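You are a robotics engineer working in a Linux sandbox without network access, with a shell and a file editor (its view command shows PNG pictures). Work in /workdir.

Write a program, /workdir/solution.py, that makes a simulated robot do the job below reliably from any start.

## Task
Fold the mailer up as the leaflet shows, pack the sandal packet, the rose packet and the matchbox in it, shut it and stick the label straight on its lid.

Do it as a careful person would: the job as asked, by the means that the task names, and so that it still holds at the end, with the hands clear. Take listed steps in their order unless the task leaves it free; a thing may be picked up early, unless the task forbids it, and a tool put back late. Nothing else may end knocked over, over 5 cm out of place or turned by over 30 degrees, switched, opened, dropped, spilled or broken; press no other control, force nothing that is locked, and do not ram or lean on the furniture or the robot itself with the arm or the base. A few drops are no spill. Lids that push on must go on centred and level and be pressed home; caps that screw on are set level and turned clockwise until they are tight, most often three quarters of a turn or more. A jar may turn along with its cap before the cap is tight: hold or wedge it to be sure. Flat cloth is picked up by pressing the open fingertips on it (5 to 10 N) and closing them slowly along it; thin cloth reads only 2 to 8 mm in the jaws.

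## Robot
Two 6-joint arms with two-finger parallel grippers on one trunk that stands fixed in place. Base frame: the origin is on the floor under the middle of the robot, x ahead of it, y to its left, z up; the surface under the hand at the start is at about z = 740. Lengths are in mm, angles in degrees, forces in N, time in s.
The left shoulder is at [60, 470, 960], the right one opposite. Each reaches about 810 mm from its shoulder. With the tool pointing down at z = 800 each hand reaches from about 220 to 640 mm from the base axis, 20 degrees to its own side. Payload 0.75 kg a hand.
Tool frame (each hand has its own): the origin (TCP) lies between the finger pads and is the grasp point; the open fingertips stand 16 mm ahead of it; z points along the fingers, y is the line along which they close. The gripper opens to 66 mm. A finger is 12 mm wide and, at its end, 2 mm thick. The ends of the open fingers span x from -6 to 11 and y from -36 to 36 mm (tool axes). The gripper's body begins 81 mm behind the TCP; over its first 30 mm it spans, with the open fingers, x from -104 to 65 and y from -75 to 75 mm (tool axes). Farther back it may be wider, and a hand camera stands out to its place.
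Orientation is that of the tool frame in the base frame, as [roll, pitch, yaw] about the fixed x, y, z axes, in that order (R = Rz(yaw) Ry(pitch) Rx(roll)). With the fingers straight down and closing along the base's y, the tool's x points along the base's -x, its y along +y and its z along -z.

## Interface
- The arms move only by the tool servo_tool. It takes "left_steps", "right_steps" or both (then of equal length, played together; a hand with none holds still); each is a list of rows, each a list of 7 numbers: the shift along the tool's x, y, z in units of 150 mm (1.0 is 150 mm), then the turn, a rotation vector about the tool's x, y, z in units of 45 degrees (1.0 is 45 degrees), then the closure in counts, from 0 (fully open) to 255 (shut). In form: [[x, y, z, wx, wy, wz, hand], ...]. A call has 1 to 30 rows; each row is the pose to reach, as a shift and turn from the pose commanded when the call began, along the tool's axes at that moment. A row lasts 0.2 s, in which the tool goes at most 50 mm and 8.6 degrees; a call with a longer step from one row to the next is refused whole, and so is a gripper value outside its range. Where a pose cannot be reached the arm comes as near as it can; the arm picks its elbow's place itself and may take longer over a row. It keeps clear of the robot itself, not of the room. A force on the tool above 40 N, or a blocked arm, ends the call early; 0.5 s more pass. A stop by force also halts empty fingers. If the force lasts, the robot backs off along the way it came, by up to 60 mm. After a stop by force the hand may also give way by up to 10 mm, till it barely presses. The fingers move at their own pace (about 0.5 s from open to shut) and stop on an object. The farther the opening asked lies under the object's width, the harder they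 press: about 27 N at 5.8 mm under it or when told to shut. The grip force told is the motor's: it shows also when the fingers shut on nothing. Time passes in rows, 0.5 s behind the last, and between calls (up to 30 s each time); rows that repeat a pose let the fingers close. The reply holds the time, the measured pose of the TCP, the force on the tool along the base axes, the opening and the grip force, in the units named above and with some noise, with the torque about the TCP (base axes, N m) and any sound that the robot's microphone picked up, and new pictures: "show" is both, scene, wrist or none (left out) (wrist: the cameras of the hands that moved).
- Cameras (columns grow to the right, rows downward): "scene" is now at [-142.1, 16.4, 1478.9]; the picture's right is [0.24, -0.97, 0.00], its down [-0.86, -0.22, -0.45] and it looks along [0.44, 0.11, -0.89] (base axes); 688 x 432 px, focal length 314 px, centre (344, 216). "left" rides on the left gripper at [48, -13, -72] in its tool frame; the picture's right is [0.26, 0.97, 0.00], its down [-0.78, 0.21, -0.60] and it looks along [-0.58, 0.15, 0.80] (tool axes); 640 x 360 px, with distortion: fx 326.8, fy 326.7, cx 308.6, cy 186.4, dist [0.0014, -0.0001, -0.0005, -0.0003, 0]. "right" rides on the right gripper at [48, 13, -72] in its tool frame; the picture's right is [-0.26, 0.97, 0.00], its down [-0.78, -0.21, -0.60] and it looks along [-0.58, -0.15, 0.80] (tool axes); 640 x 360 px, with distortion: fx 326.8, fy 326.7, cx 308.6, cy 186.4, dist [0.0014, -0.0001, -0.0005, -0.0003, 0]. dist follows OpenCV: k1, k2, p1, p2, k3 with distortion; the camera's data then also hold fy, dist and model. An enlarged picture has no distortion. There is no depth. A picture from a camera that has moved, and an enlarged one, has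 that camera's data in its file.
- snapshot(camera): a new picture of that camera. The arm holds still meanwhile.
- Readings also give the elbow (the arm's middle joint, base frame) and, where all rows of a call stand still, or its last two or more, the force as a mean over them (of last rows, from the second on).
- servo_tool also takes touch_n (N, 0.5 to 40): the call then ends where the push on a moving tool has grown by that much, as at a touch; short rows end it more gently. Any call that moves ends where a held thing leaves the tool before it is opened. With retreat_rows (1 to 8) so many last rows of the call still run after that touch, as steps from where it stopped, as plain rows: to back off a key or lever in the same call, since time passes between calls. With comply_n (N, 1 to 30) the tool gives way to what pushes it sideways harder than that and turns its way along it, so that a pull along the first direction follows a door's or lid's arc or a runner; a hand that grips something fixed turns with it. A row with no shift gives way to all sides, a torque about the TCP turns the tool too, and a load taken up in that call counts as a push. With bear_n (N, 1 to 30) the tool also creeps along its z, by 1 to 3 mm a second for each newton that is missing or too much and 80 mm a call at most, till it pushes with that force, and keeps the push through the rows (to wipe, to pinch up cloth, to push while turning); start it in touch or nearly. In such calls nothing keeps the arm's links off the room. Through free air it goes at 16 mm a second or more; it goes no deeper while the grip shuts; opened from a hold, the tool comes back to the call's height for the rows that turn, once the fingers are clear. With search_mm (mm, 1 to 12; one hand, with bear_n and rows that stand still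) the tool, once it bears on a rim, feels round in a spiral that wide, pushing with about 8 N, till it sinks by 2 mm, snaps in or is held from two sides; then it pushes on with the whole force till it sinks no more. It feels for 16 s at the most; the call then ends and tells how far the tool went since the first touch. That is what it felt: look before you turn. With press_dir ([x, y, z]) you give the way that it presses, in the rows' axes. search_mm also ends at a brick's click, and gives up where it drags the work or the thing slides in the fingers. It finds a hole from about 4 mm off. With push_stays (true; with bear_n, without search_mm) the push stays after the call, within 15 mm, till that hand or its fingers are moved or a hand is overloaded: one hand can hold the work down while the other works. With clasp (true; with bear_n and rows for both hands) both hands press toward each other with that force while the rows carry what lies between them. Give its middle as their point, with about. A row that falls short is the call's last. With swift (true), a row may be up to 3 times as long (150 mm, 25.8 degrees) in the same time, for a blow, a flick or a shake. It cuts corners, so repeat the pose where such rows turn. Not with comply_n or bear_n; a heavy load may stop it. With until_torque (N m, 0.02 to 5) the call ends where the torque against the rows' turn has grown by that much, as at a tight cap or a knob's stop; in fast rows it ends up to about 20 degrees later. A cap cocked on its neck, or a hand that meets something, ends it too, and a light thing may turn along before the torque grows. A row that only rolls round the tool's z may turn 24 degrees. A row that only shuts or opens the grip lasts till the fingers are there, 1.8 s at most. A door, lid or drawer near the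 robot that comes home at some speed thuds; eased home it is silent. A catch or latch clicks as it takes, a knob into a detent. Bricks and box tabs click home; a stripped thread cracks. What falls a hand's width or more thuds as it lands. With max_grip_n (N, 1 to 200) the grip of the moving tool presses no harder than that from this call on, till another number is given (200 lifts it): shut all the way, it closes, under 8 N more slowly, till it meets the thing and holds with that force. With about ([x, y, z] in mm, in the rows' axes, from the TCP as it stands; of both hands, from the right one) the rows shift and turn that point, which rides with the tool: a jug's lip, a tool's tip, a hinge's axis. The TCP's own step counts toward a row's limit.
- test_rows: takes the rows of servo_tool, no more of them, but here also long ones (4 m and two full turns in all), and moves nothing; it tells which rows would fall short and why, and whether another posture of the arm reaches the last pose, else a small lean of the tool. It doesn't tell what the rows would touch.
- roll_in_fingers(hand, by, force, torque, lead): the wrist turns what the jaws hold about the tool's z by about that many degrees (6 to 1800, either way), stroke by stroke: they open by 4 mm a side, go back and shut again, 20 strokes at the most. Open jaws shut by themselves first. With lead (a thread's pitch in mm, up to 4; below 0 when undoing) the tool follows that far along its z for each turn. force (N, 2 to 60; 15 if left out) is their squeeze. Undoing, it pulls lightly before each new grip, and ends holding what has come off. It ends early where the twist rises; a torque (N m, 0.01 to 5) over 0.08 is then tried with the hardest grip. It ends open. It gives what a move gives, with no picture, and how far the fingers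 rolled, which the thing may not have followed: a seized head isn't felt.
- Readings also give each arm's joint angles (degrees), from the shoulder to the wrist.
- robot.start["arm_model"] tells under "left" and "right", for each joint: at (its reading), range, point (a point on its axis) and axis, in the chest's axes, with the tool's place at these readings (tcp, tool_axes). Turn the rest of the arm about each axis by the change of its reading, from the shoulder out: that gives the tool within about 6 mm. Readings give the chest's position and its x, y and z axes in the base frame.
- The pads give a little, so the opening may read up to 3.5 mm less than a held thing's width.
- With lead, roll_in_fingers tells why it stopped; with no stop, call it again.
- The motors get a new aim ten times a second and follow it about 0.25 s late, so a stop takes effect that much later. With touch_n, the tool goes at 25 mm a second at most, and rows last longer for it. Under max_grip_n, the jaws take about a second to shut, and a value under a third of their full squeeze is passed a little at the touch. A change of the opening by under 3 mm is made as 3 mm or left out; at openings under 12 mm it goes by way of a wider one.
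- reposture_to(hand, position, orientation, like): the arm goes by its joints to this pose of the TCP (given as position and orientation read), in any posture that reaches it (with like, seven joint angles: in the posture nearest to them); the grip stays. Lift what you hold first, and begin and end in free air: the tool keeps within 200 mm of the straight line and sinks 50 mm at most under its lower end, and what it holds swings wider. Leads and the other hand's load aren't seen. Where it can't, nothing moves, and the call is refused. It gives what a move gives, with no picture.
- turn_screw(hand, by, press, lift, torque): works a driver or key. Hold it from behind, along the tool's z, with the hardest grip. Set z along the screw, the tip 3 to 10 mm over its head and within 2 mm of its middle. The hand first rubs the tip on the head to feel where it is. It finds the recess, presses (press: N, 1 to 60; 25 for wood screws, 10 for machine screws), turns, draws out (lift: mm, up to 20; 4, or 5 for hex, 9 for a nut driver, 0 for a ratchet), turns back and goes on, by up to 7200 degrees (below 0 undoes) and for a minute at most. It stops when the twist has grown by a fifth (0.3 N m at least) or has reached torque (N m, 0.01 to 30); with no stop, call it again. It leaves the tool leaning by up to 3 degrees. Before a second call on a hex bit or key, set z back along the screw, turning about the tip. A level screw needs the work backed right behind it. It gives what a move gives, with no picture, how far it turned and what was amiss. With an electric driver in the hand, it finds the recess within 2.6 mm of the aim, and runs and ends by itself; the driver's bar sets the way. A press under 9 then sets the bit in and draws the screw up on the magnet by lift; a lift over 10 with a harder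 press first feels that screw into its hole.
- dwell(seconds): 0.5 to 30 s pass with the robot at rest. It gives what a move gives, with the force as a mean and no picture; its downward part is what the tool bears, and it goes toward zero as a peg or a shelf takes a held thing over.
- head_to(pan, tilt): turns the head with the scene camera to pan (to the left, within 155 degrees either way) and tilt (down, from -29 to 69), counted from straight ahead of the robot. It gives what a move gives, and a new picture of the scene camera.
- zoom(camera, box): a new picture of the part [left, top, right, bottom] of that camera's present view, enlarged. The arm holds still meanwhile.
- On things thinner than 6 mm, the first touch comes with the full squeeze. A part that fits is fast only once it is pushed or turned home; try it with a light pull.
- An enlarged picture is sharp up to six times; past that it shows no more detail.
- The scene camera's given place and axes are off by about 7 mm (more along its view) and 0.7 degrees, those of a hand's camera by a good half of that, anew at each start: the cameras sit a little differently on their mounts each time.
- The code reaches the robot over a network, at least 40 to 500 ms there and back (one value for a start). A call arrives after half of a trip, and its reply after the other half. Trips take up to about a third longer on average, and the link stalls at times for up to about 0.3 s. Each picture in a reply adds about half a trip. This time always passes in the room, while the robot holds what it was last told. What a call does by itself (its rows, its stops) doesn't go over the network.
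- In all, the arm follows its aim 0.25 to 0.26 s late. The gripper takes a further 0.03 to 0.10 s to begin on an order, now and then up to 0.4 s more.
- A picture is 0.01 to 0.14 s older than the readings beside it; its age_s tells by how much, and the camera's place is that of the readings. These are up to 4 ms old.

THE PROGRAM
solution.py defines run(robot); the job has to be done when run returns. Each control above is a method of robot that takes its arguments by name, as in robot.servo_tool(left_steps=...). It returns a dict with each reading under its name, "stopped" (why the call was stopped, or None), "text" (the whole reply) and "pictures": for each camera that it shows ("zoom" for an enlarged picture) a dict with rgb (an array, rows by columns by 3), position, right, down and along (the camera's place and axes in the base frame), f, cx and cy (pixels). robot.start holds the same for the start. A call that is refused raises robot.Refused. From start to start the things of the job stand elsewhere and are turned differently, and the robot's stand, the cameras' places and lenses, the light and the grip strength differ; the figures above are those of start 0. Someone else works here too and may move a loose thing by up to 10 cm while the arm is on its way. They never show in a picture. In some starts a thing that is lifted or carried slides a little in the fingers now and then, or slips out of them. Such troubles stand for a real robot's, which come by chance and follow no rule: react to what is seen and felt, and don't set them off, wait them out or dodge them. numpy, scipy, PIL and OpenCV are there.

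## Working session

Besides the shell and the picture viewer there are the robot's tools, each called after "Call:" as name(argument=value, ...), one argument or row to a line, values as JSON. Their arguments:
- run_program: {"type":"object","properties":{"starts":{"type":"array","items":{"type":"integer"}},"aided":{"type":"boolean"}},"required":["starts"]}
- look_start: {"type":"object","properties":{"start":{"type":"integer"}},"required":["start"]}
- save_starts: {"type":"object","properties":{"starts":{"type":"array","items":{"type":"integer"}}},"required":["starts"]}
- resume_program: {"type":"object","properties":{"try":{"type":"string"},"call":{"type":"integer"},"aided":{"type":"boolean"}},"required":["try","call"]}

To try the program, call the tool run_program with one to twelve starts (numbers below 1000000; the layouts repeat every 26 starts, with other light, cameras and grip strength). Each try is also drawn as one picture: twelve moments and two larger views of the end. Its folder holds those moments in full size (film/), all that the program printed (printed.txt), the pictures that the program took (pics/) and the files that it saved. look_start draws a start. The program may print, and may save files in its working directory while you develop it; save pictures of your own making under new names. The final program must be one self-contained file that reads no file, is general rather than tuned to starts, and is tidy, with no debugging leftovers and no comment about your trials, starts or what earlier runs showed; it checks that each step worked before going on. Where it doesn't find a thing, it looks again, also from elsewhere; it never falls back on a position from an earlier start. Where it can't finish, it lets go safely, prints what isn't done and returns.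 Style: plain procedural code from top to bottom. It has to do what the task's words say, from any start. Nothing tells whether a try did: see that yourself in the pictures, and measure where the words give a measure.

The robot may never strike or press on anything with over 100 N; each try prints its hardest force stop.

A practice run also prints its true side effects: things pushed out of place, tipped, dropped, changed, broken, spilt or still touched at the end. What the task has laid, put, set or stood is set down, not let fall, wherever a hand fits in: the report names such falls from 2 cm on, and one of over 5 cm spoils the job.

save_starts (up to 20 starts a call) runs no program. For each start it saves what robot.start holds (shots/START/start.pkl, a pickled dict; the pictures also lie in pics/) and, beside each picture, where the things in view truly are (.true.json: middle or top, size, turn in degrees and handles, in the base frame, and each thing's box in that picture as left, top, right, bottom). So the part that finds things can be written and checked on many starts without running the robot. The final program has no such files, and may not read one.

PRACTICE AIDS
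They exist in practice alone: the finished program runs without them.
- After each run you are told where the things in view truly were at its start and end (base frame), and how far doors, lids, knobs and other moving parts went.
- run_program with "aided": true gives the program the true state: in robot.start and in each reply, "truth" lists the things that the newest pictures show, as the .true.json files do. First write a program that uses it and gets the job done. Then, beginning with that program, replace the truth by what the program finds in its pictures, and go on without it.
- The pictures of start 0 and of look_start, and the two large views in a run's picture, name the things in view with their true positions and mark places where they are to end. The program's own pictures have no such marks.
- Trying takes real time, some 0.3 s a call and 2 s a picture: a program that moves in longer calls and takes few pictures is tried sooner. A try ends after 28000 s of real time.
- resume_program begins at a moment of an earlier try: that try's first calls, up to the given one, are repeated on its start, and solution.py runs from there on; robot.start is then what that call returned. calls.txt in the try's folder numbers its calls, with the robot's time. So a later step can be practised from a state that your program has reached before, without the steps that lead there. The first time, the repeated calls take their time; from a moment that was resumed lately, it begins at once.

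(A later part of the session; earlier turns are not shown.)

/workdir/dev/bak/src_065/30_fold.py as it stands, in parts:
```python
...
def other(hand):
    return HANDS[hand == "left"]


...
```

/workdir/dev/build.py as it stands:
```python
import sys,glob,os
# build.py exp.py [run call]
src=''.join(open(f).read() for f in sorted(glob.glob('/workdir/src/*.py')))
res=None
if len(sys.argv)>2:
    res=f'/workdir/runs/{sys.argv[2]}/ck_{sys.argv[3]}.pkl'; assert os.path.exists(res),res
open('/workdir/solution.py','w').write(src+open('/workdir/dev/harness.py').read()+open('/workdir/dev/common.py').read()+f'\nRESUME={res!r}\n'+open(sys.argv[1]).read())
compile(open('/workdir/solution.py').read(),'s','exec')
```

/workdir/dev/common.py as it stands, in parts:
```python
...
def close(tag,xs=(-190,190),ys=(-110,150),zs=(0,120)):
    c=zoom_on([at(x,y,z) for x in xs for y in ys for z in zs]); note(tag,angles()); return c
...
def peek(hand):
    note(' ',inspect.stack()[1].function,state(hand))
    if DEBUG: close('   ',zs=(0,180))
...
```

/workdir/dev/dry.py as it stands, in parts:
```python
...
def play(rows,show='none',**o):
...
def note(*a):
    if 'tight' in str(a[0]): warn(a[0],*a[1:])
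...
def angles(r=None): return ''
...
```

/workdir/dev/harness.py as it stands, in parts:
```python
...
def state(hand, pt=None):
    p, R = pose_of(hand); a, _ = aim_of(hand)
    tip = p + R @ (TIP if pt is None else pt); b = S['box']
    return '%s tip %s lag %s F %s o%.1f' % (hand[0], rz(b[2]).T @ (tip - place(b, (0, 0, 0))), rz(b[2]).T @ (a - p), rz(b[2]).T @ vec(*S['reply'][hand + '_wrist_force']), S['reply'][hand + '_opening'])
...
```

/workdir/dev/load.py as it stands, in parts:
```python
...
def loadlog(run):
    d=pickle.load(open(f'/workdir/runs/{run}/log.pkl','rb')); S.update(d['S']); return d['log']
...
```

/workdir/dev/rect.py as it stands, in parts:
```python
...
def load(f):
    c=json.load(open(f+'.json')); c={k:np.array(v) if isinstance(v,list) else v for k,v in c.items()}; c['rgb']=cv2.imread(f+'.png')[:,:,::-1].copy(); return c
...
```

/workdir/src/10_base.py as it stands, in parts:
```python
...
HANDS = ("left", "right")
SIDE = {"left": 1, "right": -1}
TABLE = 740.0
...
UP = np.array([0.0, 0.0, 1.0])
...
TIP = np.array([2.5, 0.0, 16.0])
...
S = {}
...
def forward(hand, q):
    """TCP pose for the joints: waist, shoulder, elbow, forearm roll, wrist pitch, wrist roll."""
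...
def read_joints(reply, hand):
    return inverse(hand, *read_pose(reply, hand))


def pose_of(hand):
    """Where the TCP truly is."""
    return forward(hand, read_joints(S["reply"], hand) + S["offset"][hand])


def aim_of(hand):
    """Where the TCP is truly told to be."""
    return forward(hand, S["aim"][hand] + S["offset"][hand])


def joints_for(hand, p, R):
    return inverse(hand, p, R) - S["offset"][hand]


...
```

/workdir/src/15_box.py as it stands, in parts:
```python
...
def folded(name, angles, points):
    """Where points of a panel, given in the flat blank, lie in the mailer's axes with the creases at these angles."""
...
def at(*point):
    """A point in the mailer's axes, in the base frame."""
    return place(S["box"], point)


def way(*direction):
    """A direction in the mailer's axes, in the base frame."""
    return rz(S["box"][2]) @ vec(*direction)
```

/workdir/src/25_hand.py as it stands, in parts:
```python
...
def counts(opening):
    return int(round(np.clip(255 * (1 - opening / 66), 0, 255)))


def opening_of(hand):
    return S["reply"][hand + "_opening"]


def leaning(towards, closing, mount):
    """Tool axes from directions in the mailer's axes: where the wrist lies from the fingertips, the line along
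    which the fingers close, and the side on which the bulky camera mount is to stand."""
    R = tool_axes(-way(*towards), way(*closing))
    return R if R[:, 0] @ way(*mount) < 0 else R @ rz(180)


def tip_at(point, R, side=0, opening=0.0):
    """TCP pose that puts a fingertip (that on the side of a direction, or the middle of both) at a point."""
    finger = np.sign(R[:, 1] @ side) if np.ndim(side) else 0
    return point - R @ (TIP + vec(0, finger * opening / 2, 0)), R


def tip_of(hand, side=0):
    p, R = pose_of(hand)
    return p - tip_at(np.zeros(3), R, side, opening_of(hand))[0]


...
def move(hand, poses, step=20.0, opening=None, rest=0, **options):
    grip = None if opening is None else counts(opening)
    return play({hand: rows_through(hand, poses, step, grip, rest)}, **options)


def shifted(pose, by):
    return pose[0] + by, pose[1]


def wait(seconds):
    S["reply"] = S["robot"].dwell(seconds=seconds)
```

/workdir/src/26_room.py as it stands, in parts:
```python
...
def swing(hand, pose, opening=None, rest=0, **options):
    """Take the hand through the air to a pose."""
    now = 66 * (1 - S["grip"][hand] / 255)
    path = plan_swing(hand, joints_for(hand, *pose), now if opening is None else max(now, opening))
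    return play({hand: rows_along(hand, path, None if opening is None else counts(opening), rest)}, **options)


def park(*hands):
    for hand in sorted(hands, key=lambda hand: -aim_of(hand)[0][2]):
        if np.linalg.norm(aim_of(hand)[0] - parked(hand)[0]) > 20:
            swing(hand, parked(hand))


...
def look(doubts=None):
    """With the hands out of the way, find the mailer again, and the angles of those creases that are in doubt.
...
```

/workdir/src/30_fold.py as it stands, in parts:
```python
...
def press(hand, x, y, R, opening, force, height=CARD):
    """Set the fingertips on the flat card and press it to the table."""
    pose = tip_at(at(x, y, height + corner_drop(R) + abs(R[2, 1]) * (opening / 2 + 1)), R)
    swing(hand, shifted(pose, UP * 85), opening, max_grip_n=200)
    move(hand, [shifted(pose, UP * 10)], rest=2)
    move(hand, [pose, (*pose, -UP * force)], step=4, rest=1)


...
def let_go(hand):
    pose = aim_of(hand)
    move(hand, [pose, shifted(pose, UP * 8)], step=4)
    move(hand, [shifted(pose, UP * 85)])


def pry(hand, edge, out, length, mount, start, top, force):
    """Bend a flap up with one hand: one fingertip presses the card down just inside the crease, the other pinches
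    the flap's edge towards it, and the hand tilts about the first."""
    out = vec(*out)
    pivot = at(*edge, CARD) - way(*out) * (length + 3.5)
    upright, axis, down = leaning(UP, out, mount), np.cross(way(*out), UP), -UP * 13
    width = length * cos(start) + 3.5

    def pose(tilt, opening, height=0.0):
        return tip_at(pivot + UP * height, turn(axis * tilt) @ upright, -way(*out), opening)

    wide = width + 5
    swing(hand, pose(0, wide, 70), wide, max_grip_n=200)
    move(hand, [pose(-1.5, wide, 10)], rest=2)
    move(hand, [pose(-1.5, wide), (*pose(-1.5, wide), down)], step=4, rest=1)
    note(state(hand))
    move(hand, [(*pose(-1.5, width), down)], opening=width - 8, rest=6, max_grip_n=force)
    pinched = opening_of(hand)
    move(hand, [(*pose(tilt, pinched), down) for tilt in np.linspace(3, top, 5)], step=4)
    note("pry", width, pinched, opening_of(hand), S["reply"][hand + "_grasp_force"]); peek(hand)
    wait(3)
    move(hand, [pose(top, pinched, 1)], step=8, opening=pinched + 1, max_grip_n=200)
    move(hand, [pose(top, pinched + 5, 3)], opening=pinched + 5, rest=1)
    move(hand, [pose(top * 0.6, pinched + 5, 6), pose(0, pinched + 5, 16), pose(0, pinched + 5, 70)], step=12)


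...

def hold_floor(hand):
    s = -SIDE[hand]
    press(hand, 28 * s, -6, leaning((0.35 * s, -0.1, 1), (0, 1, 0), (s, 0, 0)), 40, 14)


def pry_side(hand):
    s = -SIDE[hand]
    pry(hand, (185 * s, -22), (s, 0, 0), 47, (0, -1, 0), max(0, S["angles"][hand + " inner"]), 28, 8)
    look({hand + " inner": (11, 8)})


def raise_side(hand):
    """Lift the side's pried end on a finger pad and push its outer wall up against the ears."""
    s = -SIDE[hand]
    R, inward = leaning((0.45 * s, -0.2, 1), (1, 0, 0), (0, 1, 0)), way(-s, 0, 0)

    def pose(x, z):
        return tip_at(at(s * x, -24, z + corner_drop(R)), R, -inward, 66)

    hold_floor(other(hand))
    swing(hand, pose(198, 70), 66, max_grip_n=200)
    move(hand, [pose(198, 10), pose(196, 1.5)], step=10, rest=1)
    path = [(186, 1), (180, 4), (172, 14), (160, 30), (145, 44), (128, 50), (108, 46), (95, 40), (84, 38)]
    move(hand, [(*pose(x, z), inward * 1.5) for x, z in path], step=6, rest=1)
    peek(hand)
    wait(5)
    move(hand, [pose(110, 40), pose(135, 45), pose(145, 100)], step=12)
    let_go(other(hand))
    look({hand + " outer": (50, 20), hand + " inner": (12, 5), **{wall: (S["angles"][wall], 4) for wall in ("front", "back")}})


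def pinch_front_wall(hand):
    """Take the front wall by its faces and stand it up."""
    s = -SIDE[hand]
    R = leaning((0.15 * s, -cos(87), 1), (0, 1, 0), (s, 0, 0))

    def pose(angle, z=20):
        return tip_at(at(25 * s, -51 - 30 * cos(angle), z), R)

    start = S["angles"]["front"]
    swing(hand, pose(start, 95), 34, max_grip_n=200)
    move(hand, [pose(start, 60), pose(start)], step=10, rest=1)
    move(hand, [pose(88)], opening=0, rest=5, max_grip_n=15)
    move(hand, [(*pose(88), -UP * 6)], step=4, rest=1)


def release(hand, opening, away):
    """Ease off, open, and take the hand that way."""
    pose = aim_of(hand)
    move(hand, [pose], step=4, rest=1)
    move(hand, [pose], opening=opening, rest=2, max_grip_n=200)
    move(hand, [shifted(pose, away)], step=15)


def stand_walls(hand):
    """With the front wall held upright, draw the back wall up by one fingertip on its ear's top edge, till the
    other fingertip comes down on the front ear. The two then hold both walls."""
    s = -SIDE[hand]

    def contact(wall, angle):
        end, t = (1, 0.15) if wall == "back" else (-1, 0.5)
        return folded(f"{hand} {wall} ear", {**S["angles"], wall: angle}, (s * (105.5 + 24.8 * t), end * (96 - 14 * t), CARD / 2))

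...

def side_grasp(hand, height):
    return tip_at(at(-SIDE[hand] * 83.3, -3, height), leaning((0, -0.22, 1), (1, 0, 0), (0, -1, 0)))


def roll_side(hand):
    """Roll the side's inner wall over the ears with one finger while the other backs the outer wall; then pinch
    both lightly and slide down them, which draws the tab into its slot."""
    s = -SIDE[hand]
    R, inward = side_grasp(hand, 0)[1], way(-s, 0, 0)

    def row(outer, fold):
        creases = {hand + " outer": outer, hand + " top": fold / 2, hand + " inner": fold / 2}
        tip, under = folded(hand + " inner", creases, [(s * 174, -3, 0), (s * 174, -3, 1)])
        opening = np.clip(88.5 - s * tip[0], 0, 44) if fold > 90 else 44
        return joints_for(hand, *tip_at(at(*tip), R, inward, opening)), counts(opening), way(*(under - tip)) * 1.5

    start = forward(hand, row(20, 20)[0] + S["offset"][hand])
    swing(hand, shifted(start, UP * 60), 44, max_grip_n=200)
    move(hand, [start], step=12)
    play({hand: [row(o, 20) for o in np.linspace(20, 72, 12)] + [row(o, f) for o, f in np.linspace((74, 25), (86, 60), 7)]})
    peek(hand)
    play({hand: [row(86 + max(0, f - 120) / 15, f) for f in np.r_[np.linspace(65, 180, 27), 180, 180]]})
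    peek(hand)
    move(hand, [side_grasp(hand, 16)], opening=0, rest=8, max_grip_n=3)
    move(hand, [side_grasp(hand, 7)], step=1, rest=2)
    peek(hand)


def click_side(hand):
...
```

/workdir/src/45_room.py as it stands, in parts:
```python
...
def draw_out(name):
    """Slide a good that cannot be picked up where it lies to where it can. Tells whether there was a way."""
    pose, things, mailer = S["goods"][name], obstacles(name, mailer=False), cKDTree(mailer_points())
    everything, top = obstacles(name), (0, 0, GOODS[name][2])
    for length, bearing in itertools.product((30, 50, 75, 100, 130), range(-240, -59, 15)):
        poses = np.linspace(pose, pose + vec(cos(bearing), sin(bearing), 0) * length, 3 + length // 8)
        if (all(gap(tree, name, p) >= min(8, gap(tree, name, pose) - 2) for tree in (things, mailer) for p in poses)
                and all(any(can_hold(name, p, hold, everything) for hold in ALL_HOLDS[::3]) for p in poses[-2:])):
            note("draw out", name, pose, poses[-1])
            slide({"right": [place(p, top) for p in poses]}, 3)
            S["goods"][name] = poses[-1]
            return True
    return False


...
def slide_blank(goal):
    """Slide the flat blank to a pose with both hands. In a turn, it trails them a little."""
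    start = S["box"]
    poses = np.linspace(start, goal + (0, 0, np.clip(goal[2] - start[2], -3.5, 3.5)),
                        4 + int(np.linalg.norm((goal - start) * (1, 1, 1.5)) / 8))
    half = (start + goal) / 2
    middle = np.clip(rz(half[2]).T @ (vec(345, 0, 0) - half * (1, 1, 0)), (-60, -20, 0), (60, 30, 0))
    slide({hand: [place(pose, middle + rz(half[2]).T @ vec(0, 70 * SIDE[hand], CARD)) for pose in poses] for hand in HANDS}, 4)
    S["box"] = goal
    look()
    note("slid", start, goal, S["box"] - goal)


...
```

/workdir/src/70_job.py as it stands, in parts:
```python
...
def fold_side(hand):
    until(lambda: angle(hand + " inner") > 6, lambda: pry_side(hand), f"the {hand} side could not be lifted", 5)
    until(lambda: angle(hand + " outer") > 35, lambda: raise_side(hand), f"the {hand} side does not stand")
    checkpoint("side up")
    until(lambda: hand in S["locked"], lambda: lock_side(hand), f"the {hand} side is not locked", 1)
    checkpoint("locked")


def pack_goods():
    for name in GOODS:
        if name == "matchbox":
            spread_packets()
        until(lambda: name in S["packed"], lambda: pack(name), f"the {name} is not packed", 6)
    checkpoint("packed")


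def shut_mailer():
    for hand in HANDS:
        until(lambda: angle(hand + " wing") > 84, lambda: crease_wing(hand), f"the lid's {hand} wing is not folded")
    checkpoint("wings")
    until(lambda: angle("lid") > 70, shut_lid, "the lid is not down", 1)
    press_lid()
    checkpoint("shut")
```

```bash
cd /workdir && for s in 16 6; do echo == $s; sed -n '/checkpoint set/,$p' runs/068_start$s/notes.txt | grep -v -E "fold_ear|raise_front|^\[[0-9]+\] [lr] tip|  pry " | cut -c1-190; done; grep -E "slid|aside|route" runs/068_start6/notes.txt | cut -c1-150; sed -n '/== checkpoint one side/,$p' runs/045_start13/notes.txt | cut -c1-200
```

```text
== 16
[72] == checkpoint set [356, -11, 741] y-90 t0 
[77] pry 51.5 53.2 52.2 6.4
[83] look [0.95] [352.9 -11.4 -90.3] front=8?
[88] pry 51.03 51.8 49.0 6.6
[94] look [0.96] [355.3 -13.3 -90.2] front=18?
[94] == checkpoint pried [357, -14, 741] y-90 t0 
[108]   crease_back_wall l tip [-33.3 115.8 106.6] lag [-1.7  1.2  1.4] F [ -7.9 -14.5   3.8] o1.0
[119]   crease_front_wall l tip [-35.3 -10.   26.8] lag [ 0.3 -0.2 -0.7] F [-5.1 -9.6  5.2] o40.2
[126] look [0.79, 0.56] [356.8 -10.6 -90.1] front=77? back=60?
[126] == checkpoint walls [359, -11, 741] y-90 t0 
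[144] look [0.84, 0.8] [356.6 -11.  -90.4] front=71? back=61? lbe=88? lfe=83?
[144] == checkpoint ears [359, -12, 741] y-90 t0 
[162] look [0.83, 0.8] [357.1 -11.8 -90.3] ERR[-1.3  0.1 -0.6] front=70? back=61? rbe=88? rfe=84?
[162] == checkpoint ears [360, -13, 741] y-90 t0 
[167] pry 50.5 49.5 48.8 5.2
[173] look [0.83, 0.83] [359.2  -7.3 -91. ] ERR[-1.2 -0.4 -0.3] ri=8?
[179]   raise_side r tip [ 53.3 -26.1  53.4] lag [ 0.4 -0.4 -1.3] F [ 8.8 -5.2  2.2] o65.8
[186] look [0.83, 0.83] [360.   -6.4 -90.5] front=71? back=61? ro=51? ri=11(8)
[186] == checkpoint side up [362, -7, 741] y-90 t0 iR=8
[193]   stand_walls l tip [-86.3  25.1  47.4] lag [0.3 1.4 1.3] F [-1.8 -3.1 10.6] o42.8
[195]   stand_walls l tip [-90.3   7.1  41.1] lag [ 4.1 -2.7  1.6] F [-0.1  1.2 11.3] o41.8
[202]   roll_side r tip [80.3 -3.5 72.6] lag [-0.3  0.4  0.9] F [ 8.6 -4.9  2.8] o43.8
[203]   !! stopped in row 19 (right hand): the force on the tool passed its limit at 52 N (the readings are from after the stop); the commanded pose is now the measured one
[204]   roll_side r tip [70.4 -1.3 49. ] lag [0. 0. 0.] F [-1.6  0.3  5. ] o32.0
[205]   !! stopped in row 4 (right hand): the force on the tool passed its limit at 48 N (the readings are from after the stop); the commanded pose is now the measured one
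[207]   !! stopped in row 27 (right hand): the force on the tool passed its limit at 45 N (the readings are from after the stop); the commanded pose is now the measured one
[208]   roll_side r tip [70.4  1.1 49.6] lag [0. 0. 0.] F [ 2.7 -2.2  4.4] o28.5
[214]   click_side r tip [85.2 -3.9 46. ] lag [-1.9  0.9  4. ] F [-0.7  1.1  3.9] o0.0
[215]   click_side r tip [86.4 -6.1 42.5] lag [-3.   2.9  7.5] F [-0.4  0.9  2.4] o0.0
[216]   click_side r tip [91.  -9.4 36.2] lag [-7.4  6.1 13.7] F [ 3.5 -2.5  2.4] o0.0
[217]   click_side r tip [92.4 -9.9 34.2] lag [-8.7  6.6 15.7] F [ 1.4 -0.7  3.2] o0.0
[218]   click_side r tip [ 95.8 -12.7  29.4] lag [-11.9   9.1  20.4] F [-1.  -0.3  2.5] o0.0
[219]   click_side r tip [ 96.5 -13.6  27. ] lag [-12.5  10.   22.8] F [ 1.6 -0.6  3.4] o0.0
[226] look [0.66, 0.68] [363.2  -6.  -89.1] ERR[-1.2 -0.1 -0.4] front=78? back=67? ro=33? rt=19? ri=47? lfe=83? lbe=85?
[227] end [366, -7, 741] y-89 t0 
[228] FAILED the right side is not locked
== 6
[165] == checkpoint set [351, -11, 741] y-88 t0 
[170] pry 51.5 49.8 42.8 0.0
[176] look [0.95] [358.2 -11.2 -88. ] ERR[1.1 0.3 0.7] front=0?
[181] pry 51.5 49.0 45.0 0.1
[187] look [0.95] [359.7 -11.9 -88.1] ERR[1.6 0.6 0.7] front=3?
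[192] pry 51.44 51.0 50.0 6.2
[198] look [0.95] [359.3 -11.8 -88.1] ERR[ 1.2 -0.3  0.6] front=10?
[203] pry 50.82 49.0 47.5 5.6
[209] look [0.95] [359.8 -12.2 -88.1] ERR[1.7 0.3 0.7] front=19?
[209] == checkpoint pried [353, -13, 741] y-89 t0 
[223]   crease_back_wall l tip [-32.3 116.7 108.6] lag [-2.7  0.3 -0.7] F [ -7.2 -12.6   3.2] o0.8
[234]   crease_front_wall l tip [-34.8 -11.   27.5] lag [-0.2  0.9 -1.4] F [-4.6 -7.9  5.7] o40.2
[241] look [0.8, 0.57] [359.  -11.6 -88.2] front=78? back=58?
[241] == checkpoint walls [353, -12, 741] y-89 t0 
[259] look [0.83, 0.79] [358.7 -11.6 -88.3] front=72? back=61? lbe=87? lfe=84?
[259] == checkpoint ears [353, -12, 741] y-89 t0 
[277] look [0.85, 0.81] [358.8 -12.  -88.2] front=73? back=61? rbe=90? rfe=84?
[277] == checkpoint ears [353, -13, 741] y-89 t0 
[282] pry 50.5 50.0 49.0 5.8
[288] look [0.84, 0.84] [360.9  -7.6 -89. ] ri=8?
[294]   raise_side r tip [ 53.3 -26.5  54.5] lag [ 0.4 -0.1 -2.5] F [ 8.7 -5.9  2.1] o66.0
[301] look [0.84, 0.66] [361.2  -6.3 -88.5] ERR[1.1 0.2 0.2] front=73? back=61? ro=53? ri=11(8)
[301] == checkpoint side up [355, -7, 741] y-89 t0 iR=9
[308]   stand_walls l tip [-86.8  21.9  47.7] lag [0.9 4.4 0.8] F [-3.5 -3.9  8.1] o43.5
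[310]   stand_walls l tip [-90.1   8.1  41.8] lag [ 4.3 -3.7  0.9] F [ 3.6  4.9 13.5] o42.8
[317]   roll_side r tip [81.  -3.7 73.5] lag [-1.   0.7 -0. ] F [ 9.2 -6.1  0.5] o43.8
[318]   !! stopped in row 29 (right hand): the held thing left the tool; the commanded pose is now the measured one
[319]   roll_side r tip [85.6 -1.4 15.5] lag [-1.5 -1.6 -2. ] F [ 0.4 -0.8 -0.7] o8.8
[321]   roll_side r tip [85.3  1.   9.9] lag [-1.9 -3.9 -2.8] F [ 9.1 -4.8  6.8] o6.5
[327]   click_side r tip [84.5 -0.8 50.4] lag [-1.2 -2.2 -0.4] F [-3.2  2.2  7. ] o0.0
[328]   sound heard click
[328]   click_side r tip [84.4 -0.7 50.2] lag [-1.2 -2.2 -0.1] F [-4.9  3.9 12.3] o0.0
[335] look [0.94] [362.4 -11.5 -88.4] front=88? back=86? ro=89? rt=83? ri=93? lfe=82? lbe=77?
[335] == checkpoint locked [357, -12, 741] y-89 t0 
[340] pry 50.5 47.5 46.2 7.6
[346] look [0.94] [364.  -15.1 -87.8] li=11?
[352]   raise_side l tip [-53.7 -26.8  53.9] lag [-0.1  0.3 -1.9] F [-11.3  -4.9   4.1] o66.0
[359] look [0.93] [367.  -20.5 -85.2] front=87? back=84? lo=50? li=14?
[359] == checkpoint side up [361, -21, 741] y-86 t0 
[365]   roll_side l tip [-79.9  -3.9  73.2] lag [-0.2  1.   0.3] F [-12.   -4.6   1.7] o43.8
[366]   !! stopped in row 21 (left hand): the force on the tool passed its limit at 50 N (the readings are from after the stop); the commanded pose is now the measured one
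[367]   roll_side l tip [-71.1   9.6  51.1] lag [0. 0. 0.] F [ 1.3 -0.4  3.2] o26.8
[368]   !! stopped in row 4 (left hand): the force on the tool passed its limit at 47 N (the readings are from after the stop); the commanded pose is now the measured one
[371]   roll_side l tip [-69.9  -5.9  17.2] lag [-12.8   3.1 -10.1] F [-0.1 -0.6  9.5] o0.0
[377]   click_side l tip [-85.6  -4.7  45.3] lag [2.2 1.6 4.7] F [-2.2 -0.8  2.4] o0.0
[378]   click_side l tip [-89.6  -6.8  39.8] lag [ 6.   3.6 10.1] F [-6.2 -2.7  1.5] o0.0
[379]   click_side l tip [-90.8  -7.5  38.6] lag [ 7.2  4.3 11.3] F [1.5 1.2 3.5] o0.0
[380]   click_side l tip [-92.3  -8.8  34.4] lag [ 8.5  5.4 15.5] F [2.1 0.9 2.9] o0.0
[381]   click_side l tip [-93.8  -9.5  31.3] lag [10.   6.1 18.6] F [3.1 0.9 5.1] o0.0
[382]   click_side l tip [-94.   -9.6  31.1] lag [10.1  6.1 18.8] F [3.  1.6 8.5] o0.0
[389] look [0.62, 0.85] [367.9 -16.7 -81.5] front=87? back=84? lo=45? lt=19? li=29? rfe=89? rbe=89?
[390] end [362, -18, 741] y-82 t0 
[391] FAILED the left side is not locked
[34] route [387.1  90.5  20.2] [382.  -42.   20.2] [382. -42. -90.] [352. -12. -90.] 27.7
[34] aside rose packet [ 579.9 -187.1 -102.9] (1, -5, 0) [ 610. -260.  -60.]
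[46] aside sandal packet [500.  -78.9  -2.8] (0, 0, 0) [ 535. -230.  -30.]
[58] aside matchbox [ 575.    12.8 -127.4] None None
[68] aside matchbox [ 491.9  -56.8 -126. ] (0, -10, 8) [ 610. -170.  150.]
[90] slid [387.1  90.5  20.2] [382.  -42.   20.2] [ 2.1  3.7 -0.1]
[102] slid [384.1 -38.3  20.2] [382.  -42.  -16.5] [37.1  5.  25.9]
[114] slid [419.1 -37.    9.4] [382.  -42.  -53.3] [24.1  4.  25.6]
[126] slid [406.1 -38.  -27.6] [382. -42. -90.] [22.2  2.9 31.3]
[136] slid [404.2 -39.1 -58.7] [352. -12. -90.] [19.1 -4.1  9.7]
[139] route [371.1 -16.1 -80.3] [352. -12. -90.] 27.7
[149] slid [371.1 -16.1 -80.3] [352. -12. -90.] [11.2  1.2  4.2]
[152] route [363.2 -10.8 -85.8] [352. -12. -90.] 27.7
[162] slid [363.2 -10.8 -85.8] [352. -12. -90.] [5.5 1.8 2. ]
[165] route [357.5 -10.2 -88. ] [352. -12. -90.] 27.7
[188] == checkpoint one side [352, -23, 742] y-95 t0 F=88 B=87 eLF=85 eRF=89 eRB=89 oR=90 tR=87 iR=94 lid=0 wR=0
[193] pry 50.5 49.4 47.0 7.2 [351, -22, 743] y-95 t1 eLF=104 eRF=89 eLB=86 eRB=89 oL=1 oR=90 tL=6 tR=86 iL=26 iR=94
[197] == checkpoint side pried [351, -23, 744] y-95 t1 F=88 eLF=85 eRF=89 eRB=89 oR=90 tL=1 tR=87 iL=10 iR=94 wR=0
[200] l tip [-139.8  -26.3   30.3] lag [-2.  -0.3 -2.3] F [-1.2 -1.  -7.4] o65.9
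[201] side [353, -24, 744] y-95 t1 eLF=85 eRF=89 eLB=86 eRB=89 oL=6 oR=90 tL=6 tR=86 iL=19 iR=94
[202] l tip [-113.7  -26.7   60.6] lag [-1.1  0.2 -2.5] F [-1.6 -1.3 -7.1] o65.9
[203] side [353, -23, 745] y-95 t0 eLF=85 eRF=89 eLB=86 eRB=89 oL=25 oR=90 tL=13 tR=87 iL=27 iR=94
[204] l tip [-78.2 -26.9  62.6] lag [ 0.4  0.3 -2.5] F [-7.3 -5.   0.5] o65.8
[205] side [353, -23, 745] y-95 t1 eLF=87 eRF=89 eLB=87 eRB=89 oL=65 oR=90 tL=3 tR=87 iL=13 iR=94
[206] l tip [-54.8 -26.7  54.7] lag [ 1.   0.2 -2.7] F [-9.7 -5.6  2.1] o65.9
[207] side [353, -24, 745] y-95 t1 eLF=90 eRF=89 eLB=90 eRB=89 oL=90 oR=90 tL=1 tR=87 iL=12 iR=94
[209] == checkpoint side up [352, -23, 746] y-95 t0 F=88 eRF=89 eRB=89 oR=90 tL=1 tR=87 iL=12 iR=94 wL=0 wR=0
[212] l tip [-81.9  -3.   73.9] lag [ 1.8 -0.  -0.4] F [-10.1  -5.9   1.2] o43.4 [354, -23, 746] y-96 t0 eLF=90 eLB=90 oL=90 oR=90 tL=30 tR=88 iL=30 iR=93 wL=0 wR=0
[213]   !! stopped in row 29 (left hand): the held thing left the tool; the commanded pose is now the measured one
[213] l tip [-84.6  -0.9  17.6] lag [0. 0. 0.] F [-3.8 -3.  -0.8] o8.0 [353, -21, 745] y-96 t1 eLF=89 eRF=89 eLB=89 oL=89 oR=90 tL=83 tR=87 iL=96 iR=94 wR=0
[214] l tip [-84.   -1.6  17.5] lag [ 0.8 -1.4 -1.4] F [-4.6 -1.7  2.4] o6.2 [352, -22, 746] y-95 t1 eLF=90 eRF=89 eLB=90 oL=90 oR=90 tL=85 tR=87 iL=96 iR=93 wR=0
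[215]   sound heard click
[215] l tip [-82.3  -0.4  12.4] lag [-0.9 -2.6 -5.4] F [-8.9 -5.7  8.5] o6.4 [353, -24, 744] y-95 t2 eLF=90 eRF=89 eLB=90 oL=90 oR=90 tL=87 tR=87 iL=93 iR=94 wR=0
[215] == checkpoint rolled [353, -24, 744] y-95 t2 eLF=90 eRF=89 eLB=90 oL=90 oR=90 tL=87 tR=87 iL=93 iR=94 wR=0
[221] two sides [353, -23, 741] y-95 t0 tR=87 wR=0
[221] == checkpoint two sides [353, -23, 741] y-95 t0 tR=87 wR=0
```

```bash
cd /workdir && cat > /tmp/a.py <<'E'
exec(open('/workdir/dev/load.py').read())
log=loadlog('068_start6')
for e in log:
    if (95<=e['n']<=99 or 107<=e['n']<=111) and e['name']=='servo_tool':
        nx=log[e['n']]
        o=''
        for h in HANDS:
            p=forward(h,read_joints(e['reply'],h)+S['offset'][h]); a=forward(h,nx['aim'][h]+S['offset'][h])
            o+=' %s tip %s lag %s F %s'%(h[0],(p[0]+p[1]@TIP).round(1),(a[0]+a[1]@TIP-p[0]-p[1]@TIP).round(1),e['reply'][h+'_wrist_force'])
        print(e['n'],o,angles(e['reply']) if 0 else [(t['centre'],t['yaw']) for t in e['reply'].get('truth',[]) if t['name']=='mailer'])
print(S['offset'])
E
python3 /tmp/a.py; ls runs/068_start6/pics | awk -F_ '$1>=60 && $1<=80' | grep png | tr '\n' ' '; sed -n 88,104p runs/068_start6/calls.txt | tr '\n' ';'; ls runs/068_start6/film
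```

```text
95  l tip [380.9  61.3 744.4] lag [ 2.8  2.4 -0.9] F [-8.1, 7.1, 7.7] r tip [332.2 -67.4 744.3] lag [-0.5  1.1 -0.7] F [-2.0, -7.7, 5.9] [([412.0, -38.0, 741.0], 9.0)]
96  l tip [383.3  63.2 749.7] lag [0.4 0.5 1.8] F [2.8, -3.4, -7.3] r tip [332.2 -64.9 753. ] lag [-0.4 -1.4 -1.4] F [2.3, 3.2, -7.4] [([413.0, -38.0, 741.0], 9.0)]
97  l tip [382.1  63.3 797.3] lag [1.7 0.5 1.3] F [0.2, -0.3, -7.1] r tip [331.8 -66.4 799.6] lag [-0.1  0.2 -1. ] F [0.1, -0.1, -6.6] [([413.0, -38.0, 741.0], 9.0)]
98  l tip [382.6  62.8 798.8] lag [ 1.2  1.  -0.2] F [0.9, -0.7, -7.2] r tip [ 285.5 -410.5 1023.4] lag [2.  0.5 0.6] F [5.6, 2.0, 2.4] [([413.0, -38.0, 741.0], 9.0)]
99  l tip [ 285.7  409.7 1025.5] lag [ 1.8  0.3 -1.5] F [7.3, -1.5, 2.6] r tip [ 285.  -410.6 1023. ] lag [2.5 0.6 1. ] F [5.2, 3.1, 2.0] [([413.0, -38.0, 741.0], 9.0)]
107  l tip [401.5  73.5 744.8] lag [ 0.9  0.8 -1.3] F [-9.2, 7.4, 7.4] r tip [322.9 -41.3 744.3] lag [-0.5  0.8 -0.8] F [-2.5, -8.8, 4.7] [([400.0, -39.0, 741.0], -28.0)]
108  l tip [402.1  73.2 751.6] lag [ 0.3  1.1 -0.1] F [3.8, -4.0, -7.4] r tip [324.2 -38.1 754.7] lag [-1.8 -2.5 -3.2] F [3.7, 7.0, -7.0] [([400.0, -39.0, 741.0], -28.0)]
109  l tip [401.1  73.8 798.3] lag [1.3 0.6 0.2] F [4.0, -3.4, -6.0] r tip [324.2 -40.4 798.5] lag [-1.8 -0.2  0. ] F [0.2, -0.2, -7.4] [([400.0, -39.0, 741.0], -28.0)]
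110  l tip [ 285.7  409.4 1025. ] lag [ 1.8  0.6 -1. ] F [6.9, -2.1, 1.9] r tip [324.6 -40.  799.8] lag [-2.2 -0.5 -1.3] F [0.9, 1.0, -6.6] [([400.0, -39.0, 741.0], -28.0)]
111  l tip [ 284.8  409.5 1024.7] lag [ 2.7  0.5 -0.7] F [5.8, -2.2, -0.1] r tip [ 284.5 -410.  1025.2] lag [ 3.   0.  -1.2] F [7.6, 1.9, 2.8] [([400.0, -39.0, 741.0], -28.0)]
{'left': array([ 2.3 , -0.56,  0.51, -5.42, -0.89,  2.58]), 'right': array([-0.2 , -0.28,  0.55,  1.06, -2.4 ,  2.03])}
060_zoom.png 062_right.png 075_zoom.png 88 214.2 s servo_tool;89 217.2 s servo_tool;90 217.4 s zoom;91 221.2 s servo_tool;92 224.5 s servo_tool;93 226.2 s servo_tool;94 227.6 s servo_tool;95 230.2 s servo_tool;96 232.1 s servo_tool;97 233.4 s servo_tool;98 236.7 s servo_tool;99 240.0 s servo_tool;100 240.2 s zoom;101 240.6 s zoom;102 241.2 s zoom;103 244.8 s servo_tool;104 248.2 s servo_tool;00_0s.png
01_47s.png
02_84s.png
03_130s.png
04_184s.png
05_262s.png
06_324s.png
07_448s.png
08_631s.png
09_822s.png
10_915s.png
11_986s.png
```

```bash
cd /workdir
python3 - <<'E'
def sub(f,a,b,n=1):
    s=open(f).read(); assert a in s,(f,a); open(f,'w').write(s.replace(a,b))
f='src/45_room.py'
sub(f,"for hand in HANDS}, 4)","for hand in HANDS}, 9)")
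sub(f,"for p in poses]}, 3)","for p in poses]}, 4)")
f='src/30_fold.py'
sub(f,'''    move(hand, [pose(-1.5, wide, 10)], rest=2)
    move(hand, [pose(-1.5, wide), (*pose(-1.5, wide), down)], step=4, rest=1)
    note(state(hand))
    move(hand, [(*pose(-1.5, width), down)], opening=width - 8, rest=6, max_grip_n=force)
    pinched = opening_of(hand)
    move(hand, [(*pose(tilt, pinched), down) for tilt in np.linspace(3, top, 5)], step=4)
    note("pry", width, pinched, opening_of(hand), S["reply"][hand + "_grasp_force"]); peek(hand)
''','''    move(hand, [pose(-2.5, wide, 10)], rest=2)
    move(hand, [pose(-2.5, wide), (*pose(-2.5, wide), down)], step=4, rest=1)
    move(hand, [(*pose(-2.5, width), down)], opening=width - 8, rest=4, max_grip_n=force)
    first = opening_of(hand)
    move(hand, [(*pose(tilt, width), down) for tilt in np.linspace(-2.2, 2, 12)], step=4)
    pinched = opening_of(hand)
    move(hand, [(*pose(tilt, pinched), down) for tilt in np.linspace(5, top, 5)], step=4)
    note("pry", width, first, pinched, opening_of(hand), S["reply"][hand + "_grasp_force"]); peek(hand)
''')
s=open(f).read()
a=s.index('def hold_floor(hand)'); b=s.index('def pry_side(hand)')
s=s[:a]+'''def side_grasp(hand, height):
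    return tip_at(at(-SIDE[hand] * 83.3, -3, height), leaning((0, -0.22, 1), (1, 0, 0), (0, -1, 0)))


def hold_tray(hand):
    """Keep the tray in place: by this hand's side if that is locked, else by the floor."""
    s = -SIDE[hand]
    if hand not in S["locked"]:
        return press(hand, 28 * s, -6, leaning((0.35 * s, -0.1, 1), (0, 1, 0), (s, 0, 0)), 40, 14)
    swing(hand, side_grasp(hand, 85), 30, max_grip_n=200)
    move(hand, [side_grasp(hand, 60), side_grasp(hand, 20)], step=12, rest=1)
    move(hand, [side_grasp(hand, 20)], opening=0, rest=5, max_grip_n=15)
    move(hand, [(*side_grasp(hand, 20), -UP * 8)], step=4, rest=1)


def release(hand, opening, away):
    """Ease off, open, and take the hand that way."""
    pose = aim_of(hand)
    move(hand, [pose], step=4, rest=1)
    move(hand, [pose], opening=opening, rest=2, max_grip_n=200)
    move(hand, [shifted(pose, away)], step=15)


def leave_tray(hand):
    release(hand, 24, way(0, -12, 65)) if hand in S["locked"] else let_go(hand)


'''+s[b:]
a=s.index('def release(hand, opening, away)',s.index('def pinch_front_wall')); b=s.index('def stand_walls(hand)')
s=s[:a]+s[b:]
a=s.index('def side_grasp(hand, height)',s.index('def stand_walls'))
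s=s[:a]+'''def side_fold(hand):
    return S["angles"][hand + " top"] + S["angles"][hand + " inner"]


def roll_side(hand):
    """Roll the side's inner wall over the ears with one finger while the other backs the outer wall.
    Tells whether the fingers got down on both sides of the wall."""
    s = -SIDE[hand]
    R, inward = side_grasp(hand, 0)[1], way(-s, 0, 0)

    def row(outer, fold):
        creases = {hand + " outer": outer, hand + " top": fold / 2, hand + " inner": fold / 2}
        tip, under = folded(hand + " inner", creases, [(s * 174, -3, 0), (s * 174, -3, 1)])
        opening = min(46, np.interp(fold, (110, 145), (97, 88.5)) - s * tip[0]) if fold > 85 else 46
        return joints_for(hand, *tip_at(at(*tip), R, inward, opening)), counts(opening), way(*(under - tip)) * 1.5

    fold = np.clip(side_fold(hand) + 5, 20, 80)
    start = forward(hand, row(20, fold)[0] + S["offset"][hand])
    swing(hand, shifted(start, UP * 60), 46, max_grip_n=200)
    move(hand, [start], step=12)
    play({hand: [row(o, fold) for o in np.linspace(20, 72, 12)]
          + [row(o, f) for o, f in np.linspace((74, fold + 5), (86, max(60, fold + 10)), 7)]})
    peek(hand)
    for folds in (np.arange(max(65, fold + 15), 121, 4.5), np.r_[np.linspace(124, 180, 14), 180]):
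        stopped = play({hand: [row(86 + max(0, f - 120) / 15, f) for f in (*folds, folds[-1])]})
        peek(hand)
        if stopped or pose_of(hand)[0][2] > aim_of(hand)[0][2] + 10:
            return False
    return True


def seat_side(hand):
    """Pinch the side's two walls lightly and slide down them, which draws the tab into its slot."""
    move(hand, [side_grasp(hand, 16)], opening=0, rest=8, max_grip_n=3)
    move(hand, [side_grasp(hand, 7)], step=1, rest=2)
    peek(hand)


def click_side(hand):
    """Press the side's top strip down till its tab clicks home."""
    s, clicks = -SIDE[hand], S["clicks"]
    pose = tip_at(at(s * 83.3, -3, 50), leaning((0.1 * s, -0.05, 1), (0, 1, 0), (s, 0, 0)))
    swing(hand, shifted(pose, UP * 35), 16, max_grip_n=200)
    move(hand, [shifted(pose, UP * 10)], rest=2)
    move(hand, [pose], step=4)
    for force in range(4, 20, 3):
        if S["clicks"] == clicks and tip_of(hand)[2] > TABLE + 46:
            move(hand, [(*pose, -UP * force)], step=4, rest=1)
            peek(hand)
    let_go(hand)


def lock_side(hand):
    """Close one side of the tray. Till a side is locked, the other hand must hold the front and back walls upright."""
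    holder, clicks, before = other(hand), S["clicks"], dict(S["angles"])
    hold_tray(holder) if S["locked"] else stand_walls(holder)
    if before[hand + " outer"] > 78 and side_fold(hand) > 150:
        swing(hand, side_grasp(hand, 85), 36, max_grip_n=200)
        rolled = not move(hand, [side_grasp(hand, 60), side_grasp(hand, 16)], step=12)
    else:
        rolled = roll_side(hand)
    if rolled:
        seat_side(hand)
    release(hand, max(22, opening_of(hand)), way(0, -10, 62))
    if rolled and S["clicks"] == clicks:
        click_side(hand)
    leave_tray(holder)
    shut = {"front": (88, 5), "back": (88, 5), hand + " outer": (90, 8), hand + " top": (87, 15), hand + " inner": (93, 15),
            hand + " front ear": (89, 1), hand + " back ear": (89, 1)}
    S["angles"].update({name: angle for name, (angle, _) in shut.items()})
    park(*HANDS)
    S["angles"] = before
    look({**shut, **{f"{holder} {wall} ear": (before[f"{holder} {wall} ear"], 5) for wall in ("front", "back")}})
    if S["clicks"] > clicks and S["angles"][hand + " outer"] > 82:
        S["locked"].append(hand)
'''
s=s.replace('''    hold_floor(other(hand))
    swing(hand, pose(198''','''    hold_tray(other(hand))
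    swing(hand, pose(198''').replace('''(95, 40), (84, 38)]
    move(hand, [(*pose(x, z), inward * 1.5) for x, z in path], step=6, rest=1)
    peek(hand)
    wait(5)
    move(hand, [pose(110, 40), pose(135, 45), pose(145, 100)], step=12)
    let_go(other(hand))''','''(95, 40), (88, 38)]
    for k in range(0,9,3): move(hand, [(*pose(x, z), inward * 1.5) for x, z in path[k:k+3]], step=6, rest=1); peek(hand)
    wait(5)
    move(hand, [pose(110, 40), pose(135, 45), pose(145, 100)], step=12)
    leave_tray(other(hand))''')
open(f,'w').write(s)
sub('src/70_job.py','''f"the {hand} side is not locked", 1)''','''f"the {hand} side is not locked", 2)''')
E
cat > dev/e32.py <<'E'
def experiment():
    global DEBUG
    DEBUG=True
    try:
        fold_side('left'); DEBUG=False; pack_goods(); shut_mailer()
    finally:
        close('end',zs=(0,180)); S['robot'].head_to(pan=150,tilt=0) if 'DRY' not in globals() else 0
E
python3 dev/build.py dev/e32.py 068_start13 194; cat /tmp/d1.py; python3 /tmp/d1.py "[(352,-12,-90),(366,-12,-90)]"
```

```text
__name__='x'; exec(open('/workdir/dev/dry.py').read())
import time
for pose in eval(sys.argv[1]):
    load_ck('/workdir/runs/066_start1/ck_34.pkl'); S['clutter']=np.zeros((0,3)); S['goods']={}; S['box']=vec(*pose); seen.clear(); SWEPT.clear(); ROWS.clear(); fake(); t=time.time()
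    print(pose)
    fold_walls(); fold_side('right'); fold_side('left'); shut_mailer(); print(dict(ROWS),round(time.time()-t))
pickle.dump(np.vstack(SWEPT),open('/tmp/swept.pkl','wb'))
(352, -12, -90)
  roll_side<lock_side<fold_side hands 3.4
{'rows': 2326, 'calls': 225} 3
(366, -12, -90)
  roll_side<lock_side<fold_side hands 3.4
{'rows': 2327, 'calls': 225} 3
```

Call:
resume_program(
  try="068_start13",
  call=194,
  aided=true,
)

```text
start 13: the program ran to its end; ended at 863 s after 159 calls; force stops 0; side effects: none; picture: runs/069_start13/film.png
truly, at the start (base frame, mm): mailer middle [345.0, -61.0, 741.0], turned -97.0 degrees; sandal packet middle [479.0, -261.0, 751.0], turned 126.0 degrees; mailer inside top [349.0, -62.0, 742.0], turned -97.0 degrees; rose packet middle [578.0, -277.0, 751.0], turned -85.0 degrees; matchbox middle [311.0, -288.0, 748.0], turned -100.0 degrees; label middle [575.0, 231.0, 815.0], turned -82.0 degrees; mailer right inner wall middle [326.0, -222.0, 741.0], turned to 0.0 degrees (shut 90.0, open 0.0); mailer right wall top middle [329.0, -197.0, 741.0], turned to -0.0 degrees (shut 90.0, open 0.0); mailer right outer wall middle [332.0, -170.0, 741.0], turned to -0.0 degrees (shut 90.0, open 0.0); mailer right back ear middle [405.0, -174.0, 741.0], turned to 0.0 degrees (shut 90.0, open 0.0); green pot middle [330.0, -360.0, 762.0], turned -90.0 degrees; mailer right front ear middle [260.0, -157.0, 741.0], turned to -0.0 degrees (shut 90.0, open 0.0); mailer right lid wing middle [483.0, -173.0, 741.0], turned to 0.0 degrees (shut 90.0, open 0.0); mailer back wall middle [419.0, -70.0, 741.0], turned to -0.0 degrees (shut 90.0, open 0.0); mailer front wall middle [271.0, -52.0, 741.0],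 turned to 0.0 degrees (shut 90.0, open 0.0); mailer left front ear middle [284.0, 52.0, 741.0], turned to -0.0 degrees (shut 90.0, open 0.0)
truly, at the end (base frame, mm): mailer middle [364.0, -10.0, 741.0], turned -90.0 degrees; sandal packet middle [479.0, -261.0, 751.0], turned 126.0 degrees; mailer inside top [368.0, -10.0, 742.0], turned -90.0 degrees; rose packet middle [578.0, -277.0, 751.0], turned -85.0 degrees; matchbox middle [311.0, -288.0, 748.0], turned -100.0 degrees; label middle [575.0, 231.0, 815.0], turned -82.0 degrees; purple pot middle [330.0, -436.0, 762.0], turned -90.0 degrees; green pot middle [330.0, -360.0, 762.0], turned -90.0 degrees; red pot middle [330.0, -512.0, 762.0], turned -90.0 degrees; yellow pot middle [330.0, -588.0, 762.0], turned -90.0 degrees; short divider middle [515.0, -431.0, 761.0], turned 0.0 degrees; long divider middle [515.0, -359.0, 761.0], turned 0.0 degrees; mailer right lid wing middle [419.0, -105.0, 841.0], turned to -0.1 degrees (shut 90.0, open 0.0); mailer left inner wall middle [364.0, 135.0, 768.0], turned to 16.9 degrees (shut 90.0, open 0.0); gift box middle [515.0, -590.0, 777.0], turned -90.0 degrees; mailer left lid wing middle [419.0, 85.0, 841.0], turned to -1.3 degrees (shut 90.0, open 0.0)
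truly, parts that move: mailer right inner wall turns from 90 (shut) to 0 (open) degrees: 0 at the start, 0 to 99.2 on the way, 85.4 at the end; mailer right wall top turns from 90 (shut) to 0 (open) degrees: -0 at the start, -0 to 94.8 on the way, 93.8 at the end; mailer right outer wall turns from 90 (shut) to 0 (open) degrees: -0 at the start, -0.7 to 95.9 on the way, 89.4 at the end; mailer right back ear turns from 90 (shut) to 0 (open) degrees: 0 at the start, 0 to 151.3 on the way, 89.4 at the end; mailer right front ear turns from 90 (shut) to 0 (open) degrees: -0 at the start, -1.7 to 142.1 on the way, 89.4 at the end; mailer right lid wing turns from 90 (shut) to 0 (open) degrees: 0 at the start, -0.2 to 0.2 on the way, -0.1 at the end; mailer back wall turns from 90 (shut) to 0 (open) degrees: -0 at the start, -0 to 101.2 on the way, 88.1 at the end; mailer front wall turns from 90 (shut) to 0 (open) degrees: 0 at the start, -6.8 to 132.8 on the way, 91.4 at the end
FAILED the left side is not locked
```

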